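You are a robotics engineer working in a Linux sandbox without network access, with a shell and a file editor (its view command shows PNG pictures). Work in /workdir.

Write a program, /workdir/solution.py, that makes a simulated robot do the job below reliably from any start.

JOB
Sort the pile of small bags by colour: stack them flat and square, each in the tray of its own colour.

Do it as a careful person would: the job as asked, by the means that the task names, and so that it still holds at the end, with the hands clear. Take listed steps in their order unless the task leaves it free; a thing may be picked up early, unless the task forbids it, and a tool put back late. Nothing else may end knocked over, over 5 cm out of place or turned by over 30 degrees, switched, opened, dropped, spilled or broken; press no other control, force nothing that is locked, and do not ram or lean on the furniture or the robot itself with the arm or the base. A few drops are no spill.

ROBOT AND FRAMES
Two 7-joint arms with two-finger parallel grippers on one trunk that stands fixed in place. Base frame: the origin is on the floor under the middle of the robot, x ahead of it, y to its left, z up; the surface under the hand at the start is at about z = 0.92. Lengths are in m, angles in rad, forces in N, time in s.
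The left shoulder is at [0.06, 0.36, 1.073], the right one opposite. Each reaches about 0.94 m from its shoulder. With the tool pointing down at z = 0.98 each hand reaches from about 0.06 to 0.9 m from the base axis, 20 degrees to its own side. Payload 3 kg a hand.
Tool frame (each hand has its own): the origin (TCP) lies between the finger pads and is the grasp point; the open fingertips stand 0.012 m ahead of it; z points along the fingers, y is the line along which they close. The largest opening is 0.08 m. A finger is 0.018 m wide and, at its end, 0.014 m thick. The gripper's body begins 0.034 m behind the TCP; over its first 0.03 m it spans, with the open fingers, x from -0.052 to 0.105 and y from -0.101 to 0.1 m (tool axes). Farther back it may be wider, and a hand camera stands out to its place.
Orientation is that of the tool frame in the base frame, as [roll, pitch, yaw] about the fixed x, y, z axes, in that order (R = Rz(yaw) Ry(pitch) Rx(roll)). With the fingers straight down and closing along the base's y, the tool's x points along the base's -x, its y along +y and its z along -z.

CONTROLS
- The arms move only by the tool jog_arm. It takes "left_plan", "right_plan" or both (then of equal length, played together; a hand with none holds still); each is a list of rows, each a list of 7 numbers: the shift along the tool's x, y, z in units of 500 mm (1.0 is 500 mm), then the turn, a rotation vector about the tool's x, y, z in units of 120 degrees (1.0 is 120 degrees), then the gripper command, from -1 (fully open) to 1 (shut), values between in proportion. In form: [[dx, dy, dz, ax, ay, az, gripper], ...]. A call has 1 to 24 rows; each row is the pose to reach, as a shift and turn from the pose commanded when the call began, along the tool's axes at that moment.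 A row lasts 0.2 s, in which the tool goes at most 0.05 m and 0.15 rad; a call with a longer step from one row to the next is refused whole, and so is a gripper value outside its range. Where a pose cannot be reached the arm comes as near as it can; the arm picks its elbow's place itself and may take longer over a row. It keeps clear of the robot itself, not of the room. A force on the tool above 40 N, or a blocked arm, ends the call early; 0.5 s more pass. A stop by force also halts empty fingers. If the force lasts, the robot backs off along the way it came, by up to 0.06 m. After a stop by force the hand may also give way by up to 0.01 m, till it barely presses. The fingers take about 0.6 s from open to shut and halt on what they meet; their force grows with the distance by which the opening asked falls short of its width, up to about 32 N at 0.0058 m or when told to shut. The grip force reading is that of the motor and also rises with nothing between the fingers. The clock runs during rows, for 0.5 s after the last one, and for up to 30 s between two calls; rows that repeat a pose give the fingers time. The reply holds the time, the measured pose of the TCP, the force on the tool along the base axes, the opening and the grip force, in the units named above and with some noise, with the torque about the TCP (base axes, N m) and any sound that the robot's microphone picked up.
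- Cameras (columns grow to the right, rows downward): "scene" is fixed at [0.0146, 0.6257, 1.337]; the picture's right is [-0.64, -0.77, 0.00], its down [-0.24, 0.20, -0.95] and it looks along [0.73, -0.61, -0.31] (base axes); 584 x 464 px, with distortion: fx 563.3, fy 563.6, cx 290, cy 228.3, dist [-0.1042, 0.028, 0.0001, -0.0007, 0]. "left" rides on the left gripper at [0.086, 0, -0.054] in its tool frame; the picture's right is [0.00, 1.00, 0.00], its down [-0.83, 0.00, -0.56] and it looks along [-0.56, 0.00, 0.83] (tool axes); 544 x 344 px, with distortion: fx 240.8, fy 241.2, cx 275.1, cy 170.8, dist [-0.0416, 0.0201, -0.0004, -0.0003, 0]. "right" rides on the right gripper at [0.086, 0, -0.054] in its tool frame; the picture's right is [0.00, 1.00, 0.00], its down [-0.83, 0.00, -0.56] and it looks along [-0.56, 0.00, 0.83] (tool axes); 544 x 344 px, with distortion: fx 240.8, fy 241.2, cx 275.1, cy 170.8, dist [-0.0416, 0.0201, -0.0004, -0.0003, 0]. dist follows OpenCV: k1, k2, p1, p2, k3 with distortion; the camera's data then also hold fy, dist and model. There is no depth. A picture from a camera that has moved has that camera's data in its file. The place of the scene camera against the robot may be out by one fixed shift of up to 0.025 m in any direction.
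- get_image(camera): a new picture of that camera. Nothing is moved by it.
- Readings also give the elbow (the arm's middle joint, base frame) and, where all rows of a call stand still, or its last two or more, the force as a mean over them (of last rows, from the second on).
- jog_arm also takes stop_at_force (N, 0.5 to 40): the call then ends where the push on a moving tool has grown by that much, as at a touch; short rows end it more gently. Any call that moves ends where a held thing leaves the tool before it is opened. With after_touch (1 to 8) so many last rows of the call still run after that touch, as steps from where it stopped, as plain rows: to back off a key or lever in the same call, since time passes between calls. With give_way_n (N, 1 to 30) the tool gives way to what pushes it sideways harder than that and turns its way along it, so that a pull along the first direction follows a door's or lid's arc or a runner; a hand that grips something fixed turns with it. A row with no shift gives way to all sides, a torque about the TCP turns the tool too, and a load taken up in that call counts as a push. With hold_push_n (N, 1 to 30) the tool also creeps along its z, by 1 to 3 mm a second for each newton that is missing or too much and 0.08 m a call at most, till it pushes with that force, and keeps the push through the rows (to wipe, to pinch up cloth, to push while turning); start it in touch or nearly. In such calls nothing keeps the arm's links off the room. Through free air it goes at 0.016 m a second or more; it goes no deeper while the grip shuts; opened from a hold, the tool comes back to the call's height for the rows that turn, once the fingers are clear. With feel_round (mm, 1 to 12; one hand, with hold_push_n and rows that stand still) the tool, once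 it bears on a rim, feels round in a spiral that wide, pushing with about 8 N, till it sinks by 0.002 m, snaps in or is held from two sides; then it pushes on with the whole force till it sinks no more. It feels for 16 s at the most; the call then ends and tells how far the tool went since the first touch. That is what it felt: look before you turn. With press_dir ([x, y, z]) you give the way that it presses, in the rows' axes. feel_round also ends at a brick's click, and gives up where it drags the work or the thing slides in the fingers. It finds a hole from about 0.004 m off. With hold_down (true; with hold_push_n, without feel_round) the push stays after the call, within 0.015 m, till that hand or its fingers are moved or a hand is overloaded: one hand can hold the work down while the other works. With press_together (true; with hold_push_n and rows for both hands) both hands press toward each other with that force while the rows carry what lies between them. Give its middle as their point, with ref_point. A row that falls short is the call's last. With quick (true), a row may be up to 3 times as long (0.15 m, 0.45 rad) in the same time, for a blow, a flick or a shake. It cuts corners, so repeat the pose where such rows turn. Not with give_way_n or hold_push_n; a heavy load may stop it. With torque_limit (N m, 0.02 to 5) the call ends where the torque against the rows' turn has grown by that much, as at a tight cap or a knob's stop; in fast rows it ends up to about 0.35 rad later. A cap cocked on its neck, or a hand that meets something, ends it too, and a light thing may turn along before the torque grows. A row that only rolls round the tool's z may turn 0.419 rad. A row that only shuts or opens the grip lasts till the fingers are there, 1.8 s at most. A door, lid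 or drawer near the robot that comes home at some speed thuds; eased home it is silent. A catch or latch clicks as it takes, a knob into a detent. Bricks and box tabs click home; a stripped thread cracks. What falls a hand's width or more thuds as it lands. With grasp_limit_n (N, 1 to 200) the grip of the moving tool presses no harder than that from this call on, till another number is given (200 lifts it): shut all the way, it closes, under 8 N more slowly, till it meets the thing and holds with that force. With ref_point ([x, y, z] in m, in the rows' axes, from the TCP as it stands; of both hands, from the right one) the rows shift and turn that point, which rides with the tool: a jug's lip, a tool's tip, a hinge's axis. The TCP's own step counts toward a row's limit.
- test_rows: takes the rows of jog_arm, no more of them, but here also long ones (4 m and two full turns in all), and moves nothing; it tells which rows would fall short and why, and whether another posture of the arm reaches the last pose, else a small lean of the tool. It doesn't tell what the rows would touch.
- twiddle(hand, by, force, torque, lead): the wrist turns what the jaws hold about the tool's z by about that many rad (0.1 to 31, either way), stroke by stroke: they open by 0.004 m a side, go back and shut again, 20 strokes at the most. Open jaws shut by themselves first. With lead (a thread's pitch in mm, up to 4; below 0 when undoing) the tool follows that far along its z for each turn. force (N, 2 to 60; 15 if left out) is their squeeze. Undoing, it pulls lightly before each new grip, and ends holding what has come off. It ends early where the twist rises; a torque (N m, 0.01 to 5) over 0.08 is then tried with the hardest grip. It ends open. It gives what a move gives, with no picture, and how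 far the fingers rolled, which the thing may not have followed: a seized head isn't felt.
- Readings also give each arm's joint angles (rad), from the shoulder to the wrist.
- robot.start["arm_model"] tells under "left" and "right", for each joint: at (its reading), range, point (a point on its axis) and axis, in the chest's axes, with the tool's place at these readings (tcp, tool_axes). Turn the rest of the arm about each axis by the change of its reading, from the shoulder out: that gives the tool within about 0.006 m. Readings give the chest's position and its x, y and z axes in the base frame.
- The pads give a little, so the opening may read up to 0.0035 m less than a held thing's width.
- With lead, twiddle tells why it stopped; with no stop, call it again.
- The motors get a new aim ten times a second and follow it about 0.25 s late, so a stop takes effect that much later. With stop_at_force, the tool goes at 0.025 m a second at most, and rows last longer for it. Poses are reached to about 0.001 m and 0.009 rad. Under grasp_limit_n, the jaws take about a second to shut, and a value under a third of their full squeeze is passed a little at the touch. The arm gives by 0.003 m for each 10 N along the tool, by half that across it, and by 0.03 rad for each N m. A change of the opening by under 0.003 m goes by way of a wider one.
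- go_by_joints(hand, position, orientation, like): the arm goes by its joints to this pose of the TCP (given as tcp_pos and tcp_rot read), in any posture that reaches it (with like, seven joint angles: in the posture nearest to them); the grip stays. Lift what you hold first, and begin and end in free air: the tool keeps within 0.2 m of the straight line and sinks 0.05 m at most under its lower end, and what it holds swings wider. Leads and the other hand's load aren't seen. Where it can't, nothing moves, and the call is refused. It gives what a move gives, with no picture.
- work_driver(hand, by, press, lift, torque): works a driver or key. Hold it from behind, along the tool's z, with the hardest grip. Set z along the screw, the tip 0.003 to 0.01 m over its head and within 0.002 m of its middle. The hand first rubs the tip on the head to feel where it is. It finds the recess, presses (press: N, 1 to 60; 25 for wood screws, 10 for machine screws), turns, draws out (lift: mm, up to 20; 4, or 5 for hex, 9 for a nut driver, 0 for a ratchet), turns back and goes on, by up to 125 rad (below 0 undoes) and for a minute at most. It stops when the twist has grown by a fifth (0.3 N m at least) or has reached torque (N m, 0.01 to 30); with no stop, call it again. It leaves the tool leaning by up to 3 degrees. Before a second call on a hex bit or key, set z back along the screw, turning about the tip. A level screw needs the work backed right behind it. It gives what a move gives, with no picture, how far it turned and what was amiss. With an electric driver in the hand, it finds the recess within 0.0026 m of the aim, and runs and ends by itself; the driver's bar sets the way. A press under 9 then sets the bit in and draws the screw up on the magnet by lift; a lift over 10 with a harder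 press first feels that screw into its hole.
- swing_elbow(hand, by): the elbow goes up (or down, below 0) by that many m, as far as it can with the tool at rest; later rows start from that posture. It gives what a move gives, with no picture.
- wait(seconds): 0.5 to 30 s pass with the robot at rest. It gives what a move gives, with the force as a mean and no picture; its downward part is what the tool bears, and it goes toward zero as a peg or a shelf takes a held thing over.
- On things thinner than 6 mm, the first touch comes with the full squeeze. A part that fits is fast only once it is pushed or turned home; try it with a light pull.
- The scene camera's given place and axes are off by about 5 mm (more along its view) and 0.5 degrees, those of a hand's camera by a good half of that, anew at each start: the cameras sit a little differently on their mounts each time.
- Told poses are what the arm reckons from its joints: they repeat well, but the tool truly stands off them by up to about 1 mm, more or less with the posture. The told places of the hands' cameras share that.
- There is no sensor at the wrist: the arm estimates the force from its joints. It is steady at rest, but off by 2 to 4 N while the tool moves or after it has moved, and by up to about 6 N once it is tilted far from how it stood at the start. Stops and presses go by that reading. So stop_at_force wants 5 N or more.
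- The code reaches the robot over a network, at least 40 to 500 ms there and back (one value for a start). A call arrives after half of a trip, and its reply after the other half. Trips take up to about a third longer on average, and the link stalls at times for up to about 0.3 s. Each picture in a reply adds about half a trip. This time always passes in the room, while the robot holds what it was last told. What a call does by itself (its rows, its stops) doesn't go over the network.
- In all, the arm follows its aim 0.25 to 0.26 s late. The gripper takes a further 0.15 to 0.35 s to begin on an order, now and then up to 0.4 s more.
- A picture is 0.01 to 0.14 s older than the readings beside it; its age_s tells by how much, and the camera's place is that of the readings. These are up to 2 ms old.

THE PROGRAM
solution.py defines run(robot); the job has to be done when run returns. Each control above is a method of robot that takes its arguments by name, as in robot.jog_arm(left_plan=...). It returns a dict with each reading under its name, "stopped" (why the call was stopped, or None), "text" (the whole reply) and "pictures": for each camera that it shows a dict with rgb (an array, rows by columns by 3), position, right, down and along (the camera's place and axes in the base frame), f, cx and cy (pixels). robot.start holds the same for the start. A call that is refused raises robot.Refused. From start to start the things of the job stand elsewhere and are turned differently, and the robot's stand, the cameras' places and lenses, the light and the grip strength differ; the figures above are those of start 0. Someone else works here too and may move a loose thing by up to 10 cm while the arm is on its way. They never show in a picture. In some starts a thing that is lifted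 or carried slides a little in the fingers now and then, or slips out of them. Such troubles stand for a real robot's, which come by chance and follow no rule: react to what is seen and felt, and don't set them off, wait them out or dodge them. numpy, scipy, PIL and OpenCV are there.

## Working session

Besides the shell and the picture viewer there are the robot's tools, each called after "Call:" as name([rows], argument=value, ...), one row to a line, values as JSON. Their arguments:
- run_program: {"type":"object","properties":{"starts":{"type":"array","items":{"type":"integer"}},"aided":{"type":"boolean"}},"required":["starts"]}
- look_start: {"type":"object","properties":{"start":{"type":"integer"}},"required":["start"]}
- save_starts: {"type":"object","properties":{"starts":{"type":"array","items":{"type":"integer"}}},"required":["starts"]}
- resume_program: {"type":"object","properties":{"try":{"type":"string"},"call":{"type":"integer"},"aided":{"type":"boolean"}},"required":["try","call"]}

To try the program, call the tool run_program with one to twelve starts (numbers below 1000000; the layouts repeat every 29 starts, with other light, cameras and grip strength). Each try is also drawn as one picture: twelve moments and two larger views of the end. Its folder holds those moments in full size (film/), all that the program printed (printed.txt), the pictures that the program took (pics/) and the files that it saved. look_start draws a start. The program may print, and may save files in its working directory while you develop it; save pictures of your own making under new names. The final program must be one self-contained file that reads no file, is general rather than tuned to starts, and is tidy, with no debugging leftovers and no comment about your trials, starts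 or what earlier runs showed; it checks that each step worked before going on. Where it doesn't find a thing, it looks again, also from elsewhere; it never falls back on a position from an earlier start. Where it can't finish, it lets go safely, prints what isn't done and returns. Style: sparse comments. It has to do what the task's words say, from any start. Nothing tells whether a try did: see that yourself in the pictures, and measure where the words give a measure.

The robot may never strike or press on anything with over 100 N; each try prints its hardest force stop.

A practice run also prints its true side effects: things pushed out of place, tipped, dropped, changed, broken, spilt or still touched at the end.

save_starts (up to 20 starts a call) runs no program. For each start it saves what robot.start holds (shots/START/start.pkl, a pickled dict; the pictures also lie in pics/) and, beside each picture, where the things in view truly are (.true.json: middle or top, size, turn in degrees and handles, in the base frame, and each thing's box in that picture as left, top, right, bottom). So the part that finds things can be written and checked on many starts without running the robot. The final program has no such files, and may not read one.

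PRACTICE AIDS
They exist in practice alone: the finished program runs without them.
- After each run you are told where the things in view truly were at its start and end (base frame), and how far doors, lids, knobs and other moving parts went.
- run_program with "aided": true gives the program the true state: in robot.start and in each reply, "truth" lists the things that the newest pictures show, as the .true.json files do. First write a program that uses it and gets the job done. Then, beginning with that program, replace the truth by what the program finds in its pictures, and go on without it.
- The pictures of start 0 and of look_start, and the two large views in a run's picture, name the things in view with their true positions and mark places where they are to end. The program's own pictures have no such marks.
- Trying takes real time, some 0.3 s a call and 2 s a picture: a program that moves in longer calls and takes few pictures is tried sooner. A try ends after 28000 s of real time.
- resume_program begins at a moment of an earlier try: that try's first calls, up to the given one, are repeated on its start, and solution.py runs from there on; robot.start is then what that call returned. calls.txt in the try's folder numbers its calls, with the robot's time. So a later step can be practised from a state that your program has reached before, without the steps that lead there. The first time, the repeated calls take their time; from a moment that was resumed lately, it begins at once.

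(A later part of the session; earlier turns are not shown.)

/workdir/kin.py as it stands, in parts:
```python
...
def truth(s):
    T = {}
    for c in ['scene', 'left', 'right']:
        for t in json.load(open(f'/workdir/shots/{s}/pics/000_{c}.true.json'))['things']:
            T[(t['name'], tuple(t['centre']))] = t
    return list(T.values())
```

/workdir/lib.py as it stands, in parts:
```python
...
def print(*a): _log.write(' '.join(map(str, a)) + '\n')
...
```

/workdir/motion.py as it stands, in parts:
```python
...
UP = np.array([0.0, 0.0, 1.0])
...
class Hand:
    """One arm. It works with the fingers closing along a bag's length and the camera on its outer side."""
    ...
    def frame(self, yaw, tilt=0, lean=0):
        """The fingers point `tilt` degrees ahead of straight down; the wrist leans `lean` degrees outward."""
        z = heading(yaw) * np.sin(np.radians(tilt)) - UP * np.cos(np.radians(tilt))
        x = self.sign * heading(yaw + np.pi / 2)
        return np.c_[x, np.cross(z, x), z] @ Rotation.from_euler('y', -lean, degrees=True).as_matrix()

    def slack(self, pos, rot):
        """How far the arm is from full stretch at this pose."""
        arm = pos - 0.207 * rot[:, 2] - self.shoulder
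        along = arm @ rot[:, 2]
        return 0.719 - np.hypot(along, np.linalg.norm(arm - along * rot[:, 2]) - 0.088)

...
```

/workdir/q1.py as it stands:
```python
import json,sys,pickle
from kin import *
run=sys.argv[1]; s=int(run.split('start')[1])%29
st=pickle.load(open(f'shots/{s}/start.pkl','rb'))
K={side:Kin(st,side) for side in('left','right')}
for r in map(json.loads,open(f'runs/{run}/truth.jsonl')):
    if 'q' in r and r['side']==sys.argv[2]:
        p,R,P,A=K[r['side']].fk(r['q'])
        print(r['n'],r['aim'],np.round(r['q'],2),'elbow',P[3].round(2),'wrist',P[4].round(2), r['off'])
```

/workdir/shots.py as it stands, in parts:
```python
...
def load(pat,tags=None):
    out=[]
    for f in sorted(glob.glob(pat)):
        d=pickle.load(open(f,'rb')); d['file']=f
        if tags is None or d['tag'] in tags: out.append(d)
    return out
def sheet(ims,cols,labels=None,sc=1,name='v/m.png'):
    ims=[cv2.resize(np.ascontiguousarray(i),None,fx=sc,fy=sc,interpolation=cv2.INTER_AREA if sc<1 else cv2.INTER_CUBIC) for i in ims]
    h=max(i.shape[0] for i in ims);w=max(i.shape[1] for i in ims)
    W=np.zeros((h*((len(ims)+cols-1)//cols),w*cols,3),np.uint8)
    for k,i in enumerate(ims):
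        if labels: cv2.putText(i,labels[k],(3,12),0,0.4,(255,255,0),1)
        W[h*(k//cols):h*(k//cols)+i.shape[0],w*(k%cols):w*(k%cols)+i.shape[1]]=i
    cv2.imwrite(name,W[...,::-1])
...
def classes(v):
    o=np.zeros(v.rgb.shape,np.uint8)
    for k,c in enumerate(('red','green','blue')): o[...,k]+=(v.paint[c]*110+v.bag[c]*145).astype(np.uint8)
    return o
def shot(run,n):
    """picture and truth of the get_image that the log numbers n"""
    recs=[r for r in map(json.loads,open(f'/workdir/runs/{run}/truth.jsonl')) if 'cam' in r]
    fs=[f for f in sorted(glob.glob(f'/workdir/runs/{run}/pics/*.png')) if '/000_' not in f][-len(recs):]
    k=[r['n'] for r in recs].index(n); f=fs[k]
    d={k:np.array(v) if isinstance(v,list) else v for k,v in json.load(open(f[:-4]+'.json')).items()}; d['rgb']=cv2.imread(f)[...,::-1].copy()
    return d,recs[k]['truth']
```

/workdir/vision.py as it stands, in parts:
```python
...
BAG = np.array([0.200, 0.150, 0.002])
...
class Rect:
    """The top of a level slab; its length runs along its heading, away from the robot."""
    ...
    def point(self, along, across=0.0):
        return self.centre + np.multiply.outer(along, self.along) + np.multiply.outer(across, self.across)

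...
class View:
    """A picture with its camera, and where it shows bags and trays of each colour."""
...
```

```bash
cd /workdir && grep -E "==|slide|calib|TROUBLE|stack|gap" runs/015_start25/log.txt | sed -E 's/TRUE (. \[[^]]*\] [-0-9.]* top [0-9.]*).*/TRUE \1/' | cut -c1-190; cat e9.py | head -60
```

```text
   13 calibrate left [ 0.  -1.4  4.5 -1.1 -5.6 -2.4] red s0.88 err [-0.4 0.3 -1.7] -0.1 
   23 calibrate right [ 1.9 -0.2  3.1  0.3  1.9  2.7] red s0.95 err [-0.7 0.2 -1.6] -0.2 
== red right t 31.2
   31 slide press 1.0 len 25 share 0.51 s1.00 follower None over 14 ('true 12', [-13, 0, 0, 0, 0], '[-0.5 0.0 -1.6] -0.1', 'droop 1 top 0')
   33 slide press 2.0 len 12 share 0.51 s1.00 follower None over 20 ('true 19', [-20, 0, 0, 0, 0], '[-0.2 0.1 -1.7] -0.2', 'droop 1 top 0')
   35 slide press 3.0 len 8 share 1.04 s0.99 follower None over 28 ('true 27', [-28, 1, 1, 1, 1], '[-0.5 0.3 -1.8] -0.1', 'droop 2 top 0')
   gap 0.0019
   38 hover gap 0.0019 red s0.33 err [1.1 -1.1 -0.4] 0.2 
   gap 0.0019
   44 stack s1.00 [0.1 0.4 -9.6] 0.7 TRUE r [0.0 0.0 -10.2] 1.0 top 0.925
== green left t 71.1
   50 slide press 1.0 len 26 share 0.41 s0.99 follower None over 11 ('true 5', [-11, 0, 0, -1, 0], '[-0.2 0.3 -2.2] -0.3', 'droop 1 top 0')
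   52 slide press 2.0 len 15 share 0.54 s1.00 follower None over 19 ('true 14', [-19, 0, 0, 0, 0], '[-0.1 -0.2 -2.5] -0.3', 'droop 1 top 0')
   54 slide press 3.0 len 8 share 1.17 s0.99 follower None over 28 ('true 23', [-28, 0, 0, 0, 0], '[0.1 0.2 -2.7] -0.1', 'droop 1 top 0')
   gap 0.0019
   57 hover gap 0.0019 green s0.32 err [1.1 0.5 -0.3] -0.4 
   gap 0.0019
   63 stack s0.55 [-1.2 1.8 -9.6] 0.0 TRUE g [-1.7 1.5 -10.2] -0.3 top 0.925
== blue left t 107.1
   67 slide press 3.0 len 26 share 0.45 s0.99 follower None over 12 ('true 8', [-11, 0, 0, 0, 0], '[-0.7 0.4 -1.7] -0.1', 'droop 1 top 0')
   69 slide press 4.0 len 14 share 0.78 s0.99 follower None over 23 ('true 20', [-23, 0, 0, 0, 0], '[-0.5 0.2 -1.8] -0.3', 'droop 1 top 2')
   gap 0.0019
   72 hover gap 0.0019 blue s0.36 err [1.2 -0.1 0.0] -0.4 
   gap 0.0019
   78 stack s0.93 [-0.9 -0.1 -10.3] 0.2 TRUE b [-1.0 -0.5 -10.2] 0.3 top 0.926
== red right t 139.2
   84 slide press 3.0 len 25 share 0.91 s0.92 follower None over 24 ('true 18', [-23, 0, 0, 0, 0], '[-0.5 0.1 -2.1] -0.1', 'droop 1 top 2')
   gap 0.0019
   87 hover gap 0.0019 red s0.32 err [1.2 -0.6 -0.7] 0.2 
   gap 0.0019
   93 stack s1.00 [-1.2 -0.5 -7.3] 0.2 TRUE r [-1.5 -0.5 -8.2] 0.1 top 0.929
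== green left t 169.6
   99 slide press 4.0 len 31 share 0.93 s0.59 follower None over 24 ('true 27', [-30, 0, 1, 1, 1], '[0.7 0.8 -2.1] -0.4', 'droop 2 top 2')
   gap 0.0019
   102 hover gap 0.0019 green s0.34 err [1.2 0.3 -0.6] -0.5 
   gap 0.0019
   108 stack s0.86 [-1.6 1.3 -7.2] 0.4 TRUE g [-0.5 -0.5 -8.2] 0.3 top 0.929
== red right t 197.6
   114 slide press 3.0 len 24 share 1.02 s0.97 follower None over 27 ('true 21', [-25, 0, 0, 0, 0], '[-0.6 0.4 -2.1] -0.1', 'droop 1 top 0')
   gap 0.0019
   117 hover gap 0.0019 red s0.35 err [1.3 -0.9 -1.0] 0.2 
   gap 0.0019
   123 stack s1.00 [-2.9 -0.3 -4.9] 0.2 TRUE r [-2.5 -0.0 -6.2] 0.4 top 0.931
== blue left t 225.8
   129 slide press 4.0 len 27 share 0.86 s0.54 follower None over 22 ('true 24', [-23, 2, 2, 2, 3], '[0.2 -0.0 -1.6] -0.3', 'droop 1 top 2')
   gap 0.0019
   132 hover gap 0.0019 blue s0.35 err [1.0 -0.3 0.0] -0.5 
   gap 0.0019
   138 stack s0.98 [-0.7 -0.2 -8.2] -0.1 TRUE b [-1.0 0.0 -8.2] 0.0 top 0.929
== blue left t 251.8
   142 slide press 4.0 len 28 share 0.98 s0.96 follower None over 26 ('true 25', [-28, -2, -1, 0], '[0.3 0.2 -1.5] -0.2', 'droop 2 top 1')
   gap 0.0019
   145 hover gap 0.0019 blue s0.34 err [1.0 -0.4 0.0] -0.6 
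   gap 0.0019
   151 stack s0.99 [-1.0 -1.0 -6.1] -0.9 TRUE b [-1.0 -1.5 -6.2] -0.9 top 0.931
== green left t 277.4
   155 slide press 4.0 len 25 share 0.88 s0.52 follower None over 23 ('true 26', [-22, 2, 3], '[-0.2 -0.1 -2.1] -0.4', 'droop 2 top 2')
   gap 0.0019
   158 hover gap 0.0019 green s0.32 err [1.1 0.2 -0.8] -0.4 
   gap 0.0019
   164 stack s0.86 [-0.1 0.1 -5.3] -0.3 TRUE g [-0.5 -0.5 -6.2] -0.3 top 0.931
== red right t 307.2
TROUBLE an arm was stopped on its way
def run(robot):
    robot = dbg.wrap(robot)
    J = Sorter(robot)
    hand = min(J.hands, key=lambda h: h.pos[2]); J.out = {hand}
    J.look(hand)
    B0 = [b for b in dbg.bags() if b.centre[0] < 0.68 and b.centre[2] > 0.945]
    bag = B0[0]; J.pile = bag; u = bag.along
    def report(tag):
        J.look(hand)
        B = dbg.bags(bag.centre, 0.12); out = []
        for o in B0[:3]:
            b = min([b for b in B if b.colour == o.colour], key=lambda b: abs(b.centre[2] - o.centre[2]))
            d = (np.array(b.t['own_corners']) - o.t['own_corners']) @ u * 1e3
            out.append('%s near %.0f far %.0f yaw %.1f top %.3f' % (b.colour[0], d[:2].mean(), d[2:].mean(), np.degrees(b.yaw - o.yaw), b.t['top_z']))
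        dbg.log(tag, 'gap %.3f' % hand.gap, ' | '.join(out))
    def cycle(g, depth, way, ang=12):
        tcp = bag.centre + (TIP - depth) * UP
        pivot = bag.centre - depth * UP + way * (g / 2 + 0.014) * u
        R0 = hand.frame(bag.yaw); R1 = hand.frame(bag.yaw, -way * ang)
        tilted = pivot + R1 @ R0.T @ (tcp - pivot)
        J.move(hand, to(tcp + 0.02 * UP, R0, OPEN), to(tcp + 0.004 * UP), to(tcp, rows=2), to(gap=g), to())
        report('closed g %.3f depth %.4f' % (g, depth))
        J.move(hand, to(tilted, R1, rows=3), to())
        report('  tilted')
        J.move(hand, to(tilted + 0.03 * UP, rows=2), to(tcp + 0.04 * UP, R0, OPEN))
        report('  lifted')
    cycle(0.06, 0.003, 1)
    cycle(0.05, 0.003, 1)
    cycle(0.05, 0.0015, -1)
    cycle(0.04, 0.003, -1)
    cycle(0.03, 0.003, 1)
    J.move(hand, J.over_pile(hand, 0)); report('end')
```

```bash
cd /workdir && sed -n '/def drag\|def slide_out/,/def grip/p' runs/013_start1/solution.py; grep -E "==|slide|calib|TROUBLE|stack" runs/013_start14/log.txt | sed -E 's/TRUE (. \[[^]]*\] [-0-9.]* top [0-9.]*).*/TRUE \1/' | cut -c1-170 | head -60
```

```text
    def slide_out(self, hand, before, colour, bag):
        """Slides the top bag toward the robot till its edge stands clear of the others."""
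        rest = before.pile_front(bag)
        for _ in range(12):
            length = np.clip(OVERHANG + 0.006 - bag.local(rest)[0] - BAG[0] / 2, 0.014, 0.028)
            self.stroke(hand, bag, length, hand.touch)
            view = self.look(hand)
            guess = Rect(bag.point(-length / 2), bag.yaw, BAG)
            moved = view.fit(view.bag[colour], view.search(view.bag[colour], guess, 0.024, 0.15, far=0))
            share = -bag.local(moved.centre)[0] / length
            follower = view.follower(before, moved)
            dbg.slide(hand, colour, moved, length, share, follower, rest)  #D
            if moved.score < 0.4:
                return None
            if follower is not None:
                rest = min(rest, follower, key=lambda point: point @ bag.along)
                hand.touch += 0.0006
            elif share < 0.85:
                hand.touch -= 0.001 if share < 0.2 else 0.0003
            else:
                hand.touch += 0.0002
            bag = moved
            if bag.local(rest)[0] + BAG[0] / 2 > OVERHANG:
                return bag
        raise Trouble('the top bag would not slide off the others')

    def grip(self, hand, bag):
   10 calibrate left [ 3.5 -2.6  0.6  0.3 -5.6 -3.2] red s0.91 err [-0.9 -0.2 -2.4] 0.4 
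   22 calibrate right [ 1.2 -0.2 -2.3  0.5  1.   0.8] red s0.88 err [-1.3 -0.1 -0.9] -0.1 
== red right t 32.8
   28 slide touch 2.0 len 25 share 0.58 s0.85 follower None over 16 ('true 14', [-15, -1, 0, -1, -1], '[-0.8 0.9 -0.7] -0.5', 'droop -0')
   30 slide touch 1.7 len 14 share 0.40 s0.98 follower None over 22 ('true 20', [-21, -1, 0, -1, -1], '[-0.4 0.2 -0.8] -0.2', 'droop 0')
   36 stack s1.00 [1.6 -1.6 -9.8] -1.3 TRUE r [1.0 -1.7 -10.2] -1.0 top 0.925
== green left t 62.6
   42 slide touch 2.0 len 26 share 0.81 s0.98 follower None over 22 ('true 16', [-22, 0, 0, 0, 0], '[-1.0 -0.5 -1.5] 0.1', 'droop -1')
   48 stack s0.76 [0.0 1.5 -9.6] -0.2 TRUE g [-2.0 1.0 -10.2] 0.0 top 0.925
== blue left t 81.6
   52 slide touch 1.7 len 26 share 0.85 s0.97 follower None over 23 ('true 19', [-23, -1, 0, 0, 0], '[-1.1 -0.7 -1.3] 0.1', 'droop -1')
   58 stack s0.84 [-3.5 -0.1 -9.8] -0.1 TRUE b [-3.5 -0.0 -10.2] 0.0 top 0.925
== red right t 106.0
   64 slide touch 1.4 len 26 share 0.80 s0.97 follower None over 22 ('true 19', [-22, -1, -1, 0, 0], '[-0.4 -0.0 -1.0] -0.4', 'droop -0')
   70 stack s0.90 [0.5 -0.2 -7.5] 0.7 TRUE r [-0.2 0.0 -8.2] 1.1 top 0.927
== green left t 132.0
   76 slide touch 1.4 len 28 share 0.94 s0.67 follower None over 21 ('true 24', [-27, 0, 0, 0, 0], '[-0.2 -0.8 -1.3] 0.1', 'droop -0')
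   82 stack s0.91 [-5.3 0.7 -7.2] 0.1 TRUE g [-5.5 -0.0 -8.2] 0.0 top 0.927
== red right t 156.5
   88 slide touch 1.1 len 25 share 0.87 s1.00 follower None over 24 ('true 18', [-22, 0, 0, 0, 0], '[-0.9 0.4 -1.2] -0.1', 'droop -0')
   94 stack s0.75 [-13.0 -0.5 -5.2] -0.2 TRUE r [-11.0 -1.0 -6.2] 0.0 top 0.929
== blue left t 184.8
   102 slide touch 1.6 len 28 share 0.91 s0.52 follower None over 23 ('true 25', [-27, 0, 0, 0, 0], '[-0.2 0.2 -1.0] 0.1', 'droop 0')
   108 stack s0.99 [-3.8 -0.3 -7.6] 0.3 TRUE b [-3.5 -0.5 -8.2] 0.3 top 0.927
== blue left t 205.3
   112 slide touch 1.8 len 28 share -0.04 s1.00 follower None over -3 ('true -1', [0, 0, 0, 0], '[-1.2 -0.6 -1.2] 0.2', 'droop -1')
   114 slide touch 0.8 len 28 share 0.90 s0.99 follower None over 22 ('true 21', [-25, -3, -3, -3], '[-1.1 -0.8 -1.3] 0.3', 'droop -0')
   120 stack s0.99 [-4.3 0.7 -5.4] 0.2 TRUE b [-4.5 0.5 -6.2] 0.3 top 0.929
== green left t 228.3
   124 slide touch 1.0 len 25 share 1.02 s0.60 follower 8 over 28 ('true 2', [-24, -23, -23], '[-2.3 -0.1 -1.4] -0.1', 'droop 3')
   126 slide touch 1.6 len 19 share 0.42 s0.66 follower 8 over 16 ('true 7', [-41, -35, -35], '[6.2 -0.3 0.5] -0.1', 'droop 10')
   128 slide touch 2.2 len 19 share 0.43 s0.58 follower 16 over 16 ('true 18', [-53, -36, -36], '[10.7 0.1 1.5] -0.1', 'droop 16')
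   130 slide touch 2.8 len 14 share 0.00 s0.60 follower 17 over 16 ('true 19', [-54, -36, -36], '[11.2 -0.1 1.4] -0.1', 'droop 16')
   132 slide touch 3.4 len 14 share -0.02 s0.57 follower 17 over 16 ('true 19', [-54, -36, -36], '[11.5 0.0 1.3] -0.2', 'droop 16')
   134 slide touch 4.0 len 14 share 0.01 s0.58 follower 17 over 16 ('true 19', [-54, -36, -36], '[11.3 0.0 1.3] -0.2', 'droop 16')
   136 slide touch 4.6 len 14 share 0.02 s0.60 follower 17 over 16 ('true 19', [-54, -36, -36], '[11.0 0.1 1.2] -0.2', 'droop 16')
   138 slide touch 5.2 len 14 share -0.04 s0.60 follower 17 over 16 ('true 19', [-54, -36, -36], '[11.5 -0.1 1.1] -0.2', 'droop 16')
   140 slide touch 5.8 len 14 share 0.02 s0.61 follower 17 over 16 ('true 19', [-54, -36, -36], '[11.2 -0.5 1.1] -0.1', 'droop 16')
   142 slide touch 6.4 len 14 share 0.02 s0.59 follower 17 over 16 ('true 19', [-54, -36, -36], '[10.9 -0.0 1.0] -0.1', 'droop 16')
   144 slide touch 7.0 len 14 share -0.00 s0.60 follower 17 over 16 ('true 19', [-54, -36, -36], '[10.9 -0.3 1.0] -0.2', 'droop 16')
   146 slide touch 7.6 len 14 share -0.00 s0.59 follower 17 over 16 ('true 19', [-54, -36, -36], '[11.0 -0.1 0.9] -0.1', 'droop 16')
TROUBLE the top bag would not slide off the others
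```

```bash
cd /workdir && cat > reach5.py <<'EOF'
from kin import *
from motion import *
from vision import *
def bagpose(b):
    o = np.array(b['own_corners']); v = o[2] - o[1] + o[3] - o[0]
    return o.mean(0), np.arctan2(v[1], v[0])
for s in range(29):
    st = pickle.load(open(f'shots/{s}/start.pkl', 'rb')); T=truth(s)
    b=min([t for t in T if 'bag' in t['name']],key=lambda t:t['centre'][2])
    c,yaw=bagpose(b);B=Rect(c,yaw,BAG)
    out=f'{s:2d} ({c[0]:.2f},{c[1]:5.2f}) {np.degrees(yaw):4.0f}'
    for side in ('left','right'):
        h=Hand(side,st)
        out+=f' |{side[0]} '+' '.join('%6.3f'%h.slack(B.point(0.012)+0.02*UP,h.frame(yaw,-12,lean)) for lean in (0,10,20))
        out+=' look %6.3f'%h.slack(B.point(-0.04,h.sign*0.025)+0.16*UP,h.frame(yaw))
    red=np.array([t for t in T if t['name']=='red tray'][0]['centre'])
    out+=' red %s'%red[:2]+''.join(' %s %s'%(t['name'][:6],(np.array(t['centre'])-red)[:2].round(3)) for t in T if t['name']=='vacuum flask')
    print(out)
EOF
python3 reach5.py; python3 q1.py 015_start25 left | awk 'NR%2==0' | cut -c1-130 | tail -32
```

```text
 0 (0.58, 0.22)   21 |l  0.210  0.232  0.254 look  0.249 |r -0.030 -0.012  0.005 look  0.032 red [ 0.827 -0.111] vacuum [-0.127 -0.169]
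 1 (0.58,-0.08)  -13 |l  0.067  0.084  0.101 look  0.123 |r  0.162  0.187  0.211 look  0.202 red [ 0.822 -0.272]
 2 (0.56, 0.12)  -26 |l  0.188  0.187  0.187 look  0.231 |r  0.084  0.119  0.152 look  0.099 red [ 0.827 -0.211]
 3 (0.50, 0.11)  -13 |l  0.232  0.243  0.254 look  0.273 |r  0.126  0.159  0.190 look  0.153 red [ 0.782 -0.173] vacuum [-0.132 -0.157]
 4 (0.54, 0.03)    8 |l  0.170  0.195  0.220 look  0.209 |r  0.128  0.148  0.167 look  0.178 red [ 0.827 -0.261] vacuum [-0.127 -0.169]
 5 (0.54, 0.00)   41 |l  0.181  0.217  0.251 look  0.180 |r  0.131  0.129  0.127 look  0.179 red [ 0.827 -0.161] vacuum [-0.127 -0.169]
 6 (0.57, 0.09)   36 |l  0.191  0.225  0.257 look  0.206 |r  0.059  0.063  0.067 look  0.117 red [ 0.827 -0.211] vacuum [-0.127 -0.169]
 7 (0.55, 0.24)   -1 |l  0.235  0.243  0.251 look  0.276 |r -0.015  0.014  0.043 look  0.029 red [ 0.841 -0.07 ] vacuum [-0.141 -0.16 ]
 8 (0.52, 0.06)   -8 |l  0.196  0.212  0.227 look  0.241 |r  0.135  0.164  0.192 look  0.170 red [ 0.827 -0.161]
 9 (0.54, 0.07)   20 |l  0.196  0.226  0.254 look  0.225 |r  0.097  0.111  0.125 look  0.153 red [ 0.833 -0.169] vacuum [-0.133 -0.161]
10 (0.55,-0.04)  -15 |l  0.113  0.129  0.144 look  0.166 |r  0.168  0.196  0.223 look  0.202 red [ 0.827 -0.261] vacuum [-0.127 -0.169]
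11 (0.49, 0.00)  -19 |l  0.182  0.196  0.209 look  0.229 |r  0.201  0.233  0.264 look  0.221 red [ 0.788 -0.169] vacuum [-0.138 -0.161]
12 (0.50, 0.10)   14 |l  0.241  0.267  0.293 look  0.270 |r  0.114  0.134  0.153 look  0.164 red [ 0.777 -0.161] vacuum [-0.127 -0.169]
13 (0.54, 0.15)  -12 |l  0.210  0.218  0.226 look  0.255 |r  0.062  0.094  0.125 look  0.095 red [ 0.827 -0.111] vacuum [-0.127 -0.169]
14 (0.57, 0.28)  -10 |l  0.220  0.220  0.219 look  0.260 |r -0.044 -0.011  0.020 look -0.010 red [ 0.838 -0.068] vacuum [-0.138 -0.162]
15 (0.50, 0.07)   12 |l  0.228  0.254  0.280 look  0.258 |r  0.134  0.154  0.174 look  0.182 red [ 0.77  -0.169]
16 (0.52, 0.14)  -21 |l  0.225  0.229  0.232 look  0.266 |r  0.100  0.135  0.168 look  0.118 red [ 0.827 -0.061]
17 (0.55, 0.02)   -7 |l  0.146  0.164  0.180 look  0.196 |r  0.129  0.155  0.181 look  0.169 red [ 0.841 -0.219] vacuum [-0.141 -0.161]
18 (0.54, 0.22)  -18 |l  0.237  0.235  0.234 look  0.274 |r  0.022  0.057  0.090 look  0.044 red [ 0.828 -0.074]
19 (0.54, 0.08)  -12 |l  0.185  0.197  0.209 look  0.232 |r  0.111  0.142  0.171 look  0.145 red [ 0.827 -0.161] vacuum [-0.127 -0.169]
20 (0.52, 0.06)   -1 |l  0.193  0.213  0.232 look  0.235 |r  0.129  0.155  0.179 look  0.172 red [ 0.827 -0.161] vacuum [-0.127 -0.169]
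21 (0.52, 0.07)    9 |l  0.204  0.229  0.253 look  0.240 |r  0.122  0.143  0.164 look  0.170 red [ 0.782 -0.169]
22 (0.47, 0.04)   10 |l  0.233  0.261  0.288 look  0.260 |r  0.169  0.191  0.211 look  0.213 red [ 0.777 -0.161] vacuum [-0.127 -0.169]
23 (0.55, 0.16)   36 |l  0.235  0.267  0.297 look  0.253 |r  0.023  0.031  0.038 look  0.084 red [ 0.827 -0.061] vacuum [-0.127 -0.169]
24 (0.48, 0.11)  -10 |l  0.250  0.263  0.276 look  0.289 |r  0.132  0.164  0.194 look  0.159 red [ 0.777 -0.161] vacuum [-0.127 -0.169]
25 (0.54, 0.01)   36 |l  0.185  0.221  0.254 look  0.190 |r  0.132  0.134  0.135 look  0.183 red [ 0.826 -0.171] vacuum [-0.126 -0.159]
26 (0.49,-0.00)   36 |l  0.217  0.253  0.288 look  0.214 |r  0.175  0.178  0.181 look  0.222 red [ 0.777 -0.161]
27 (0.51, 0.12)  -31 |l  0.225  0.223  0.221 look  0.263 |r  0.124  0.160  0.194 look  0.126 red [ 0.777 -0.161]
28 (0.49, 0.06)    3 |l  0.218  0.241  0.264 look  0.254 |r  0.149  0.174  0.198 look  0.191 red [ 0.777 -0.161] vacuum [-0.127 -0.169]
5 [0.48, 0.18, 1.27] [ 0.13 -0.31  0.22  1.89  0.06  1.56  0.35] elbow [0.04 0.34 1.4 ] wrist [0.4  0.21 1.48] [-0.7, -0.3, -0.4]
10 [0.489, 0.009, 1.116] [ 0.26 -0.    0.42  1.96  0.    1.19 -0.35] elbow [0.12 0.31 1.39] wrist [0.42 0.06 1.32] [0.37, -0.22, -
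14 [0.746, 0.213, 1.096] [ 0.01  0.32  0.27  1.68 -0.4   0.88 -1.08] elbow [0.23 0.34 1.35] wrist [0.6  0.23 1.27] [0.28, -0.14, 0
18 [0.42, 0.45, 1.25] [ 0.18 -0.85 -0.27  2.43 -0.35  1.21 -1.53] elbow [-0.12  0.42  1.34] wrist [0.27 0.43 1.41] [-0.4, 0.8, -0.
49 [0.49, 0.01, 1.108] [ 0.33 -0.    0.35  1.98  0.    1.17 -0.35] elbow [0.12 0.31 1.39] wrist [0.42 0.07 1.31] [0.78, 0.01, -0.5
53 [0.49, 0.01, 1.108] [ 0.27 -0.01  0.41  1.98 -0.    1.16 -0.35] elbow [0.12 0.31 1.39] wrist [0.42 0.07 1.31] [0.98, 0.21, -0.0
56 [0.706, 0.207, 1.176] [ 0.15  0.01  0.04  2.1  -0.71  0.22 -0.75] elbow [0.14 0.34 1.39] wrist [0.51 0.27 1.26] [-0.44, -0.27, 
60 [0.755, 0.207, 0.996] [ 0.02  0.4   0.2   1.91 -0.47  0.36 -1.  ] elbow [0.26 0.34 1.33] wrist [0.59 0.26 1.14] [-0.04, 0.8, -0
64 [0.49, 0.01, 1.106] [ 0.26 -0.01  0.42  1.99 -0.    1.16 -0.34] elbow [0.12 0.31 1.39] wrist [0.42 0.07 1.31] [-0.22, 0.51, 0.0
68 [0.49, 0.01, 1.106] [ 0.2  -0.01  0.48  1.99  0.01  1.16 -0.35] elbow [0.12 0.31 1.39] wrist [0.42 0.07 1.31] [0.18, 0.91, -0.8
71 [0.707, 0.019, 1.176] [ 0.19  0.23  0.35  1.76 -0.98  0.56 -0.37] elbow [0.2  0.3  1.36] wrist [0.53 0.1  1.29] [-0.27, 0.47, 0
75 [0.756, 0.018, 0.996] [ 0.12  0.63  0.44  1.55 -0.8   0.65 -0.59] elbow [0.3  0.3  1.28] wrist [0.61 0.09 1.15] [0.33, 0.43, 0.
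79 [0.49, 0.01, 1.104] [ 0.03 -0.    0.65  1.99  0.    1.16 -0.35] elbow [0.12 0.31 1.39] wrist [0.42 0.07 1.31] [-0.22, 0.51, -0.
96 [0.49, 0.01, 1.102] [ 0.08 -0.    0.6   1.99  0.    1.16 -0.35] elbow [0.12 0.31 1.39] wrist [0.42 0.07 1.31] [-0.42, 0.81, 0.7
100 [0.466, -0.059, 0.998] [ 0.4   0.33  0.66  1.97 -1.03  1.31  0.66] elbow [0.19 0.25 1.35] wrist [ 0.34 -0.07  1.18] [0.22, -0.
103 [0.755, 0.206, 0.998] [-0.09  0.41  0.31  1.9  -0.57  0.38 -0.93] elbow [0.26 0.35 1.33] wrist [0.59 0.26 1.14] [-0.24, -0.44,
107 [0.746, 0.214, 1.095] [-0.08  0.32  0.37  1.69 -0.44  0.89 -1.06] elbow [0.23 0.34 1.35] wrist [0.6  0.23 1.27] [-1.01, 0.39, 
111 [0.42, 0.45, 1.25] [-0.11 -0.58 -0.1   2.17 -0.05  1.55 -1.23] elbow [-0.04  0.36  1.38] wrist [0.33 0.43 1.46] [-0.3, -0.5, -
128 [0.49, 0.01, 1.098] [ 0.11  0.    0.57  1.99 -0.    1.15 -0.35] elbow [0.12 0.31 1.39] wrist [0.42 0.07 1.31] [-0.12, 0.01, 0.
131 [0.707, 0.019, 1.176] [ 0.14  0.24  0.41  1.76 -1.    0.56 -0.36] elbow [0.2  0.31 1.36] wrist [0.53 0.1  1.28] [-1.18, -0.94,
135 [0.756, 0.019, 0.998] [ 0.07  0.65  0.52  1.54 -0.87  0.68 -0.56] elbow [0.31 0.3  1.28] wrist [0.61 0.09 1.15] [0.23, -0.58, 
139 [0.49, 0.01, 1.096] [-0.02  0.    0.7   2.   -0.    1.14 -0.35] elbow [0.12 0.31 1.39] wrist [0.42 0.07 1.3 ] [0.28, 0.61, -0.
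143 [0.456, -0.042, 0.993] [ 0.25  0.26  0.8   2.1  -1.08  1.21  0.65] elbow [0.18 0.27 1.36] wrist [ 0.33 -0.04  1.18] [0.27, -0.
146 [0.756, 0.018, 1.0] [-0.03  0.69  0.65  1.53 -0.98  0.74 -0.52] elbow [0.31 0.32 1.28] wrist [0.61 0.1  1.16] [-0.04, 0.06, 0.
150 [0.747, 0.026, 1.096] [ 0.04  0.66  0.7   1.26 -0.77  1.21 -0.74] elbow [0.3  0.3  1.28] wrist [0.62 0.06 1.28] [-0.67, 0.22, 
154 [0.49, 0.01, 1.094] [-0.32  0.    1.01  2.   -0.    1.13 -0.35] elbow [0.13 0.31 1.39] wrist [0.42 0.07 1.3 ] [-0.42, 0.11, -0
157 [0.706, 0.206, 1.175] [-0.2   0.01  0.4   2.1  -0.73  0.22 -0.73] elbow [0.14 0.35 1.39] wrist [0.51 0.27 1.26] [-0.46, -0.39,
161 [0.755, 0.206, 1.0] [-0.25  0.44  0.49  1.88 -0.71  0.42 -0.84] elbow [0.26 0.37 1.33] wrist [0.6  0.27 1.15] [0.15, 0.17, 0.0
165 [0.49, 0.01, 1.092] [-0.06  0.    0.74  2.01 -0.01  1.13 -0.34] elbow [0.12 0.31 1.39] wrist [0.42 0.07 1.3 ] [-0.32, 0.31, -0
```

```bash
cd /workdir && cat > h1.py <<'EOF'
from shots import *
from vision import *
ims=[];lab=[]
for n in (38,57,72,99,155,63):
    p,t=shot('015_start25',n); v=View(p,np.zeros(6)); ims+=[p['rgb'],classes(v)]; lab+=[str(n),'']
sheet(ims,4,lab,0.75)
EOF
python3 h1.py
```

```text
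(no output)
```

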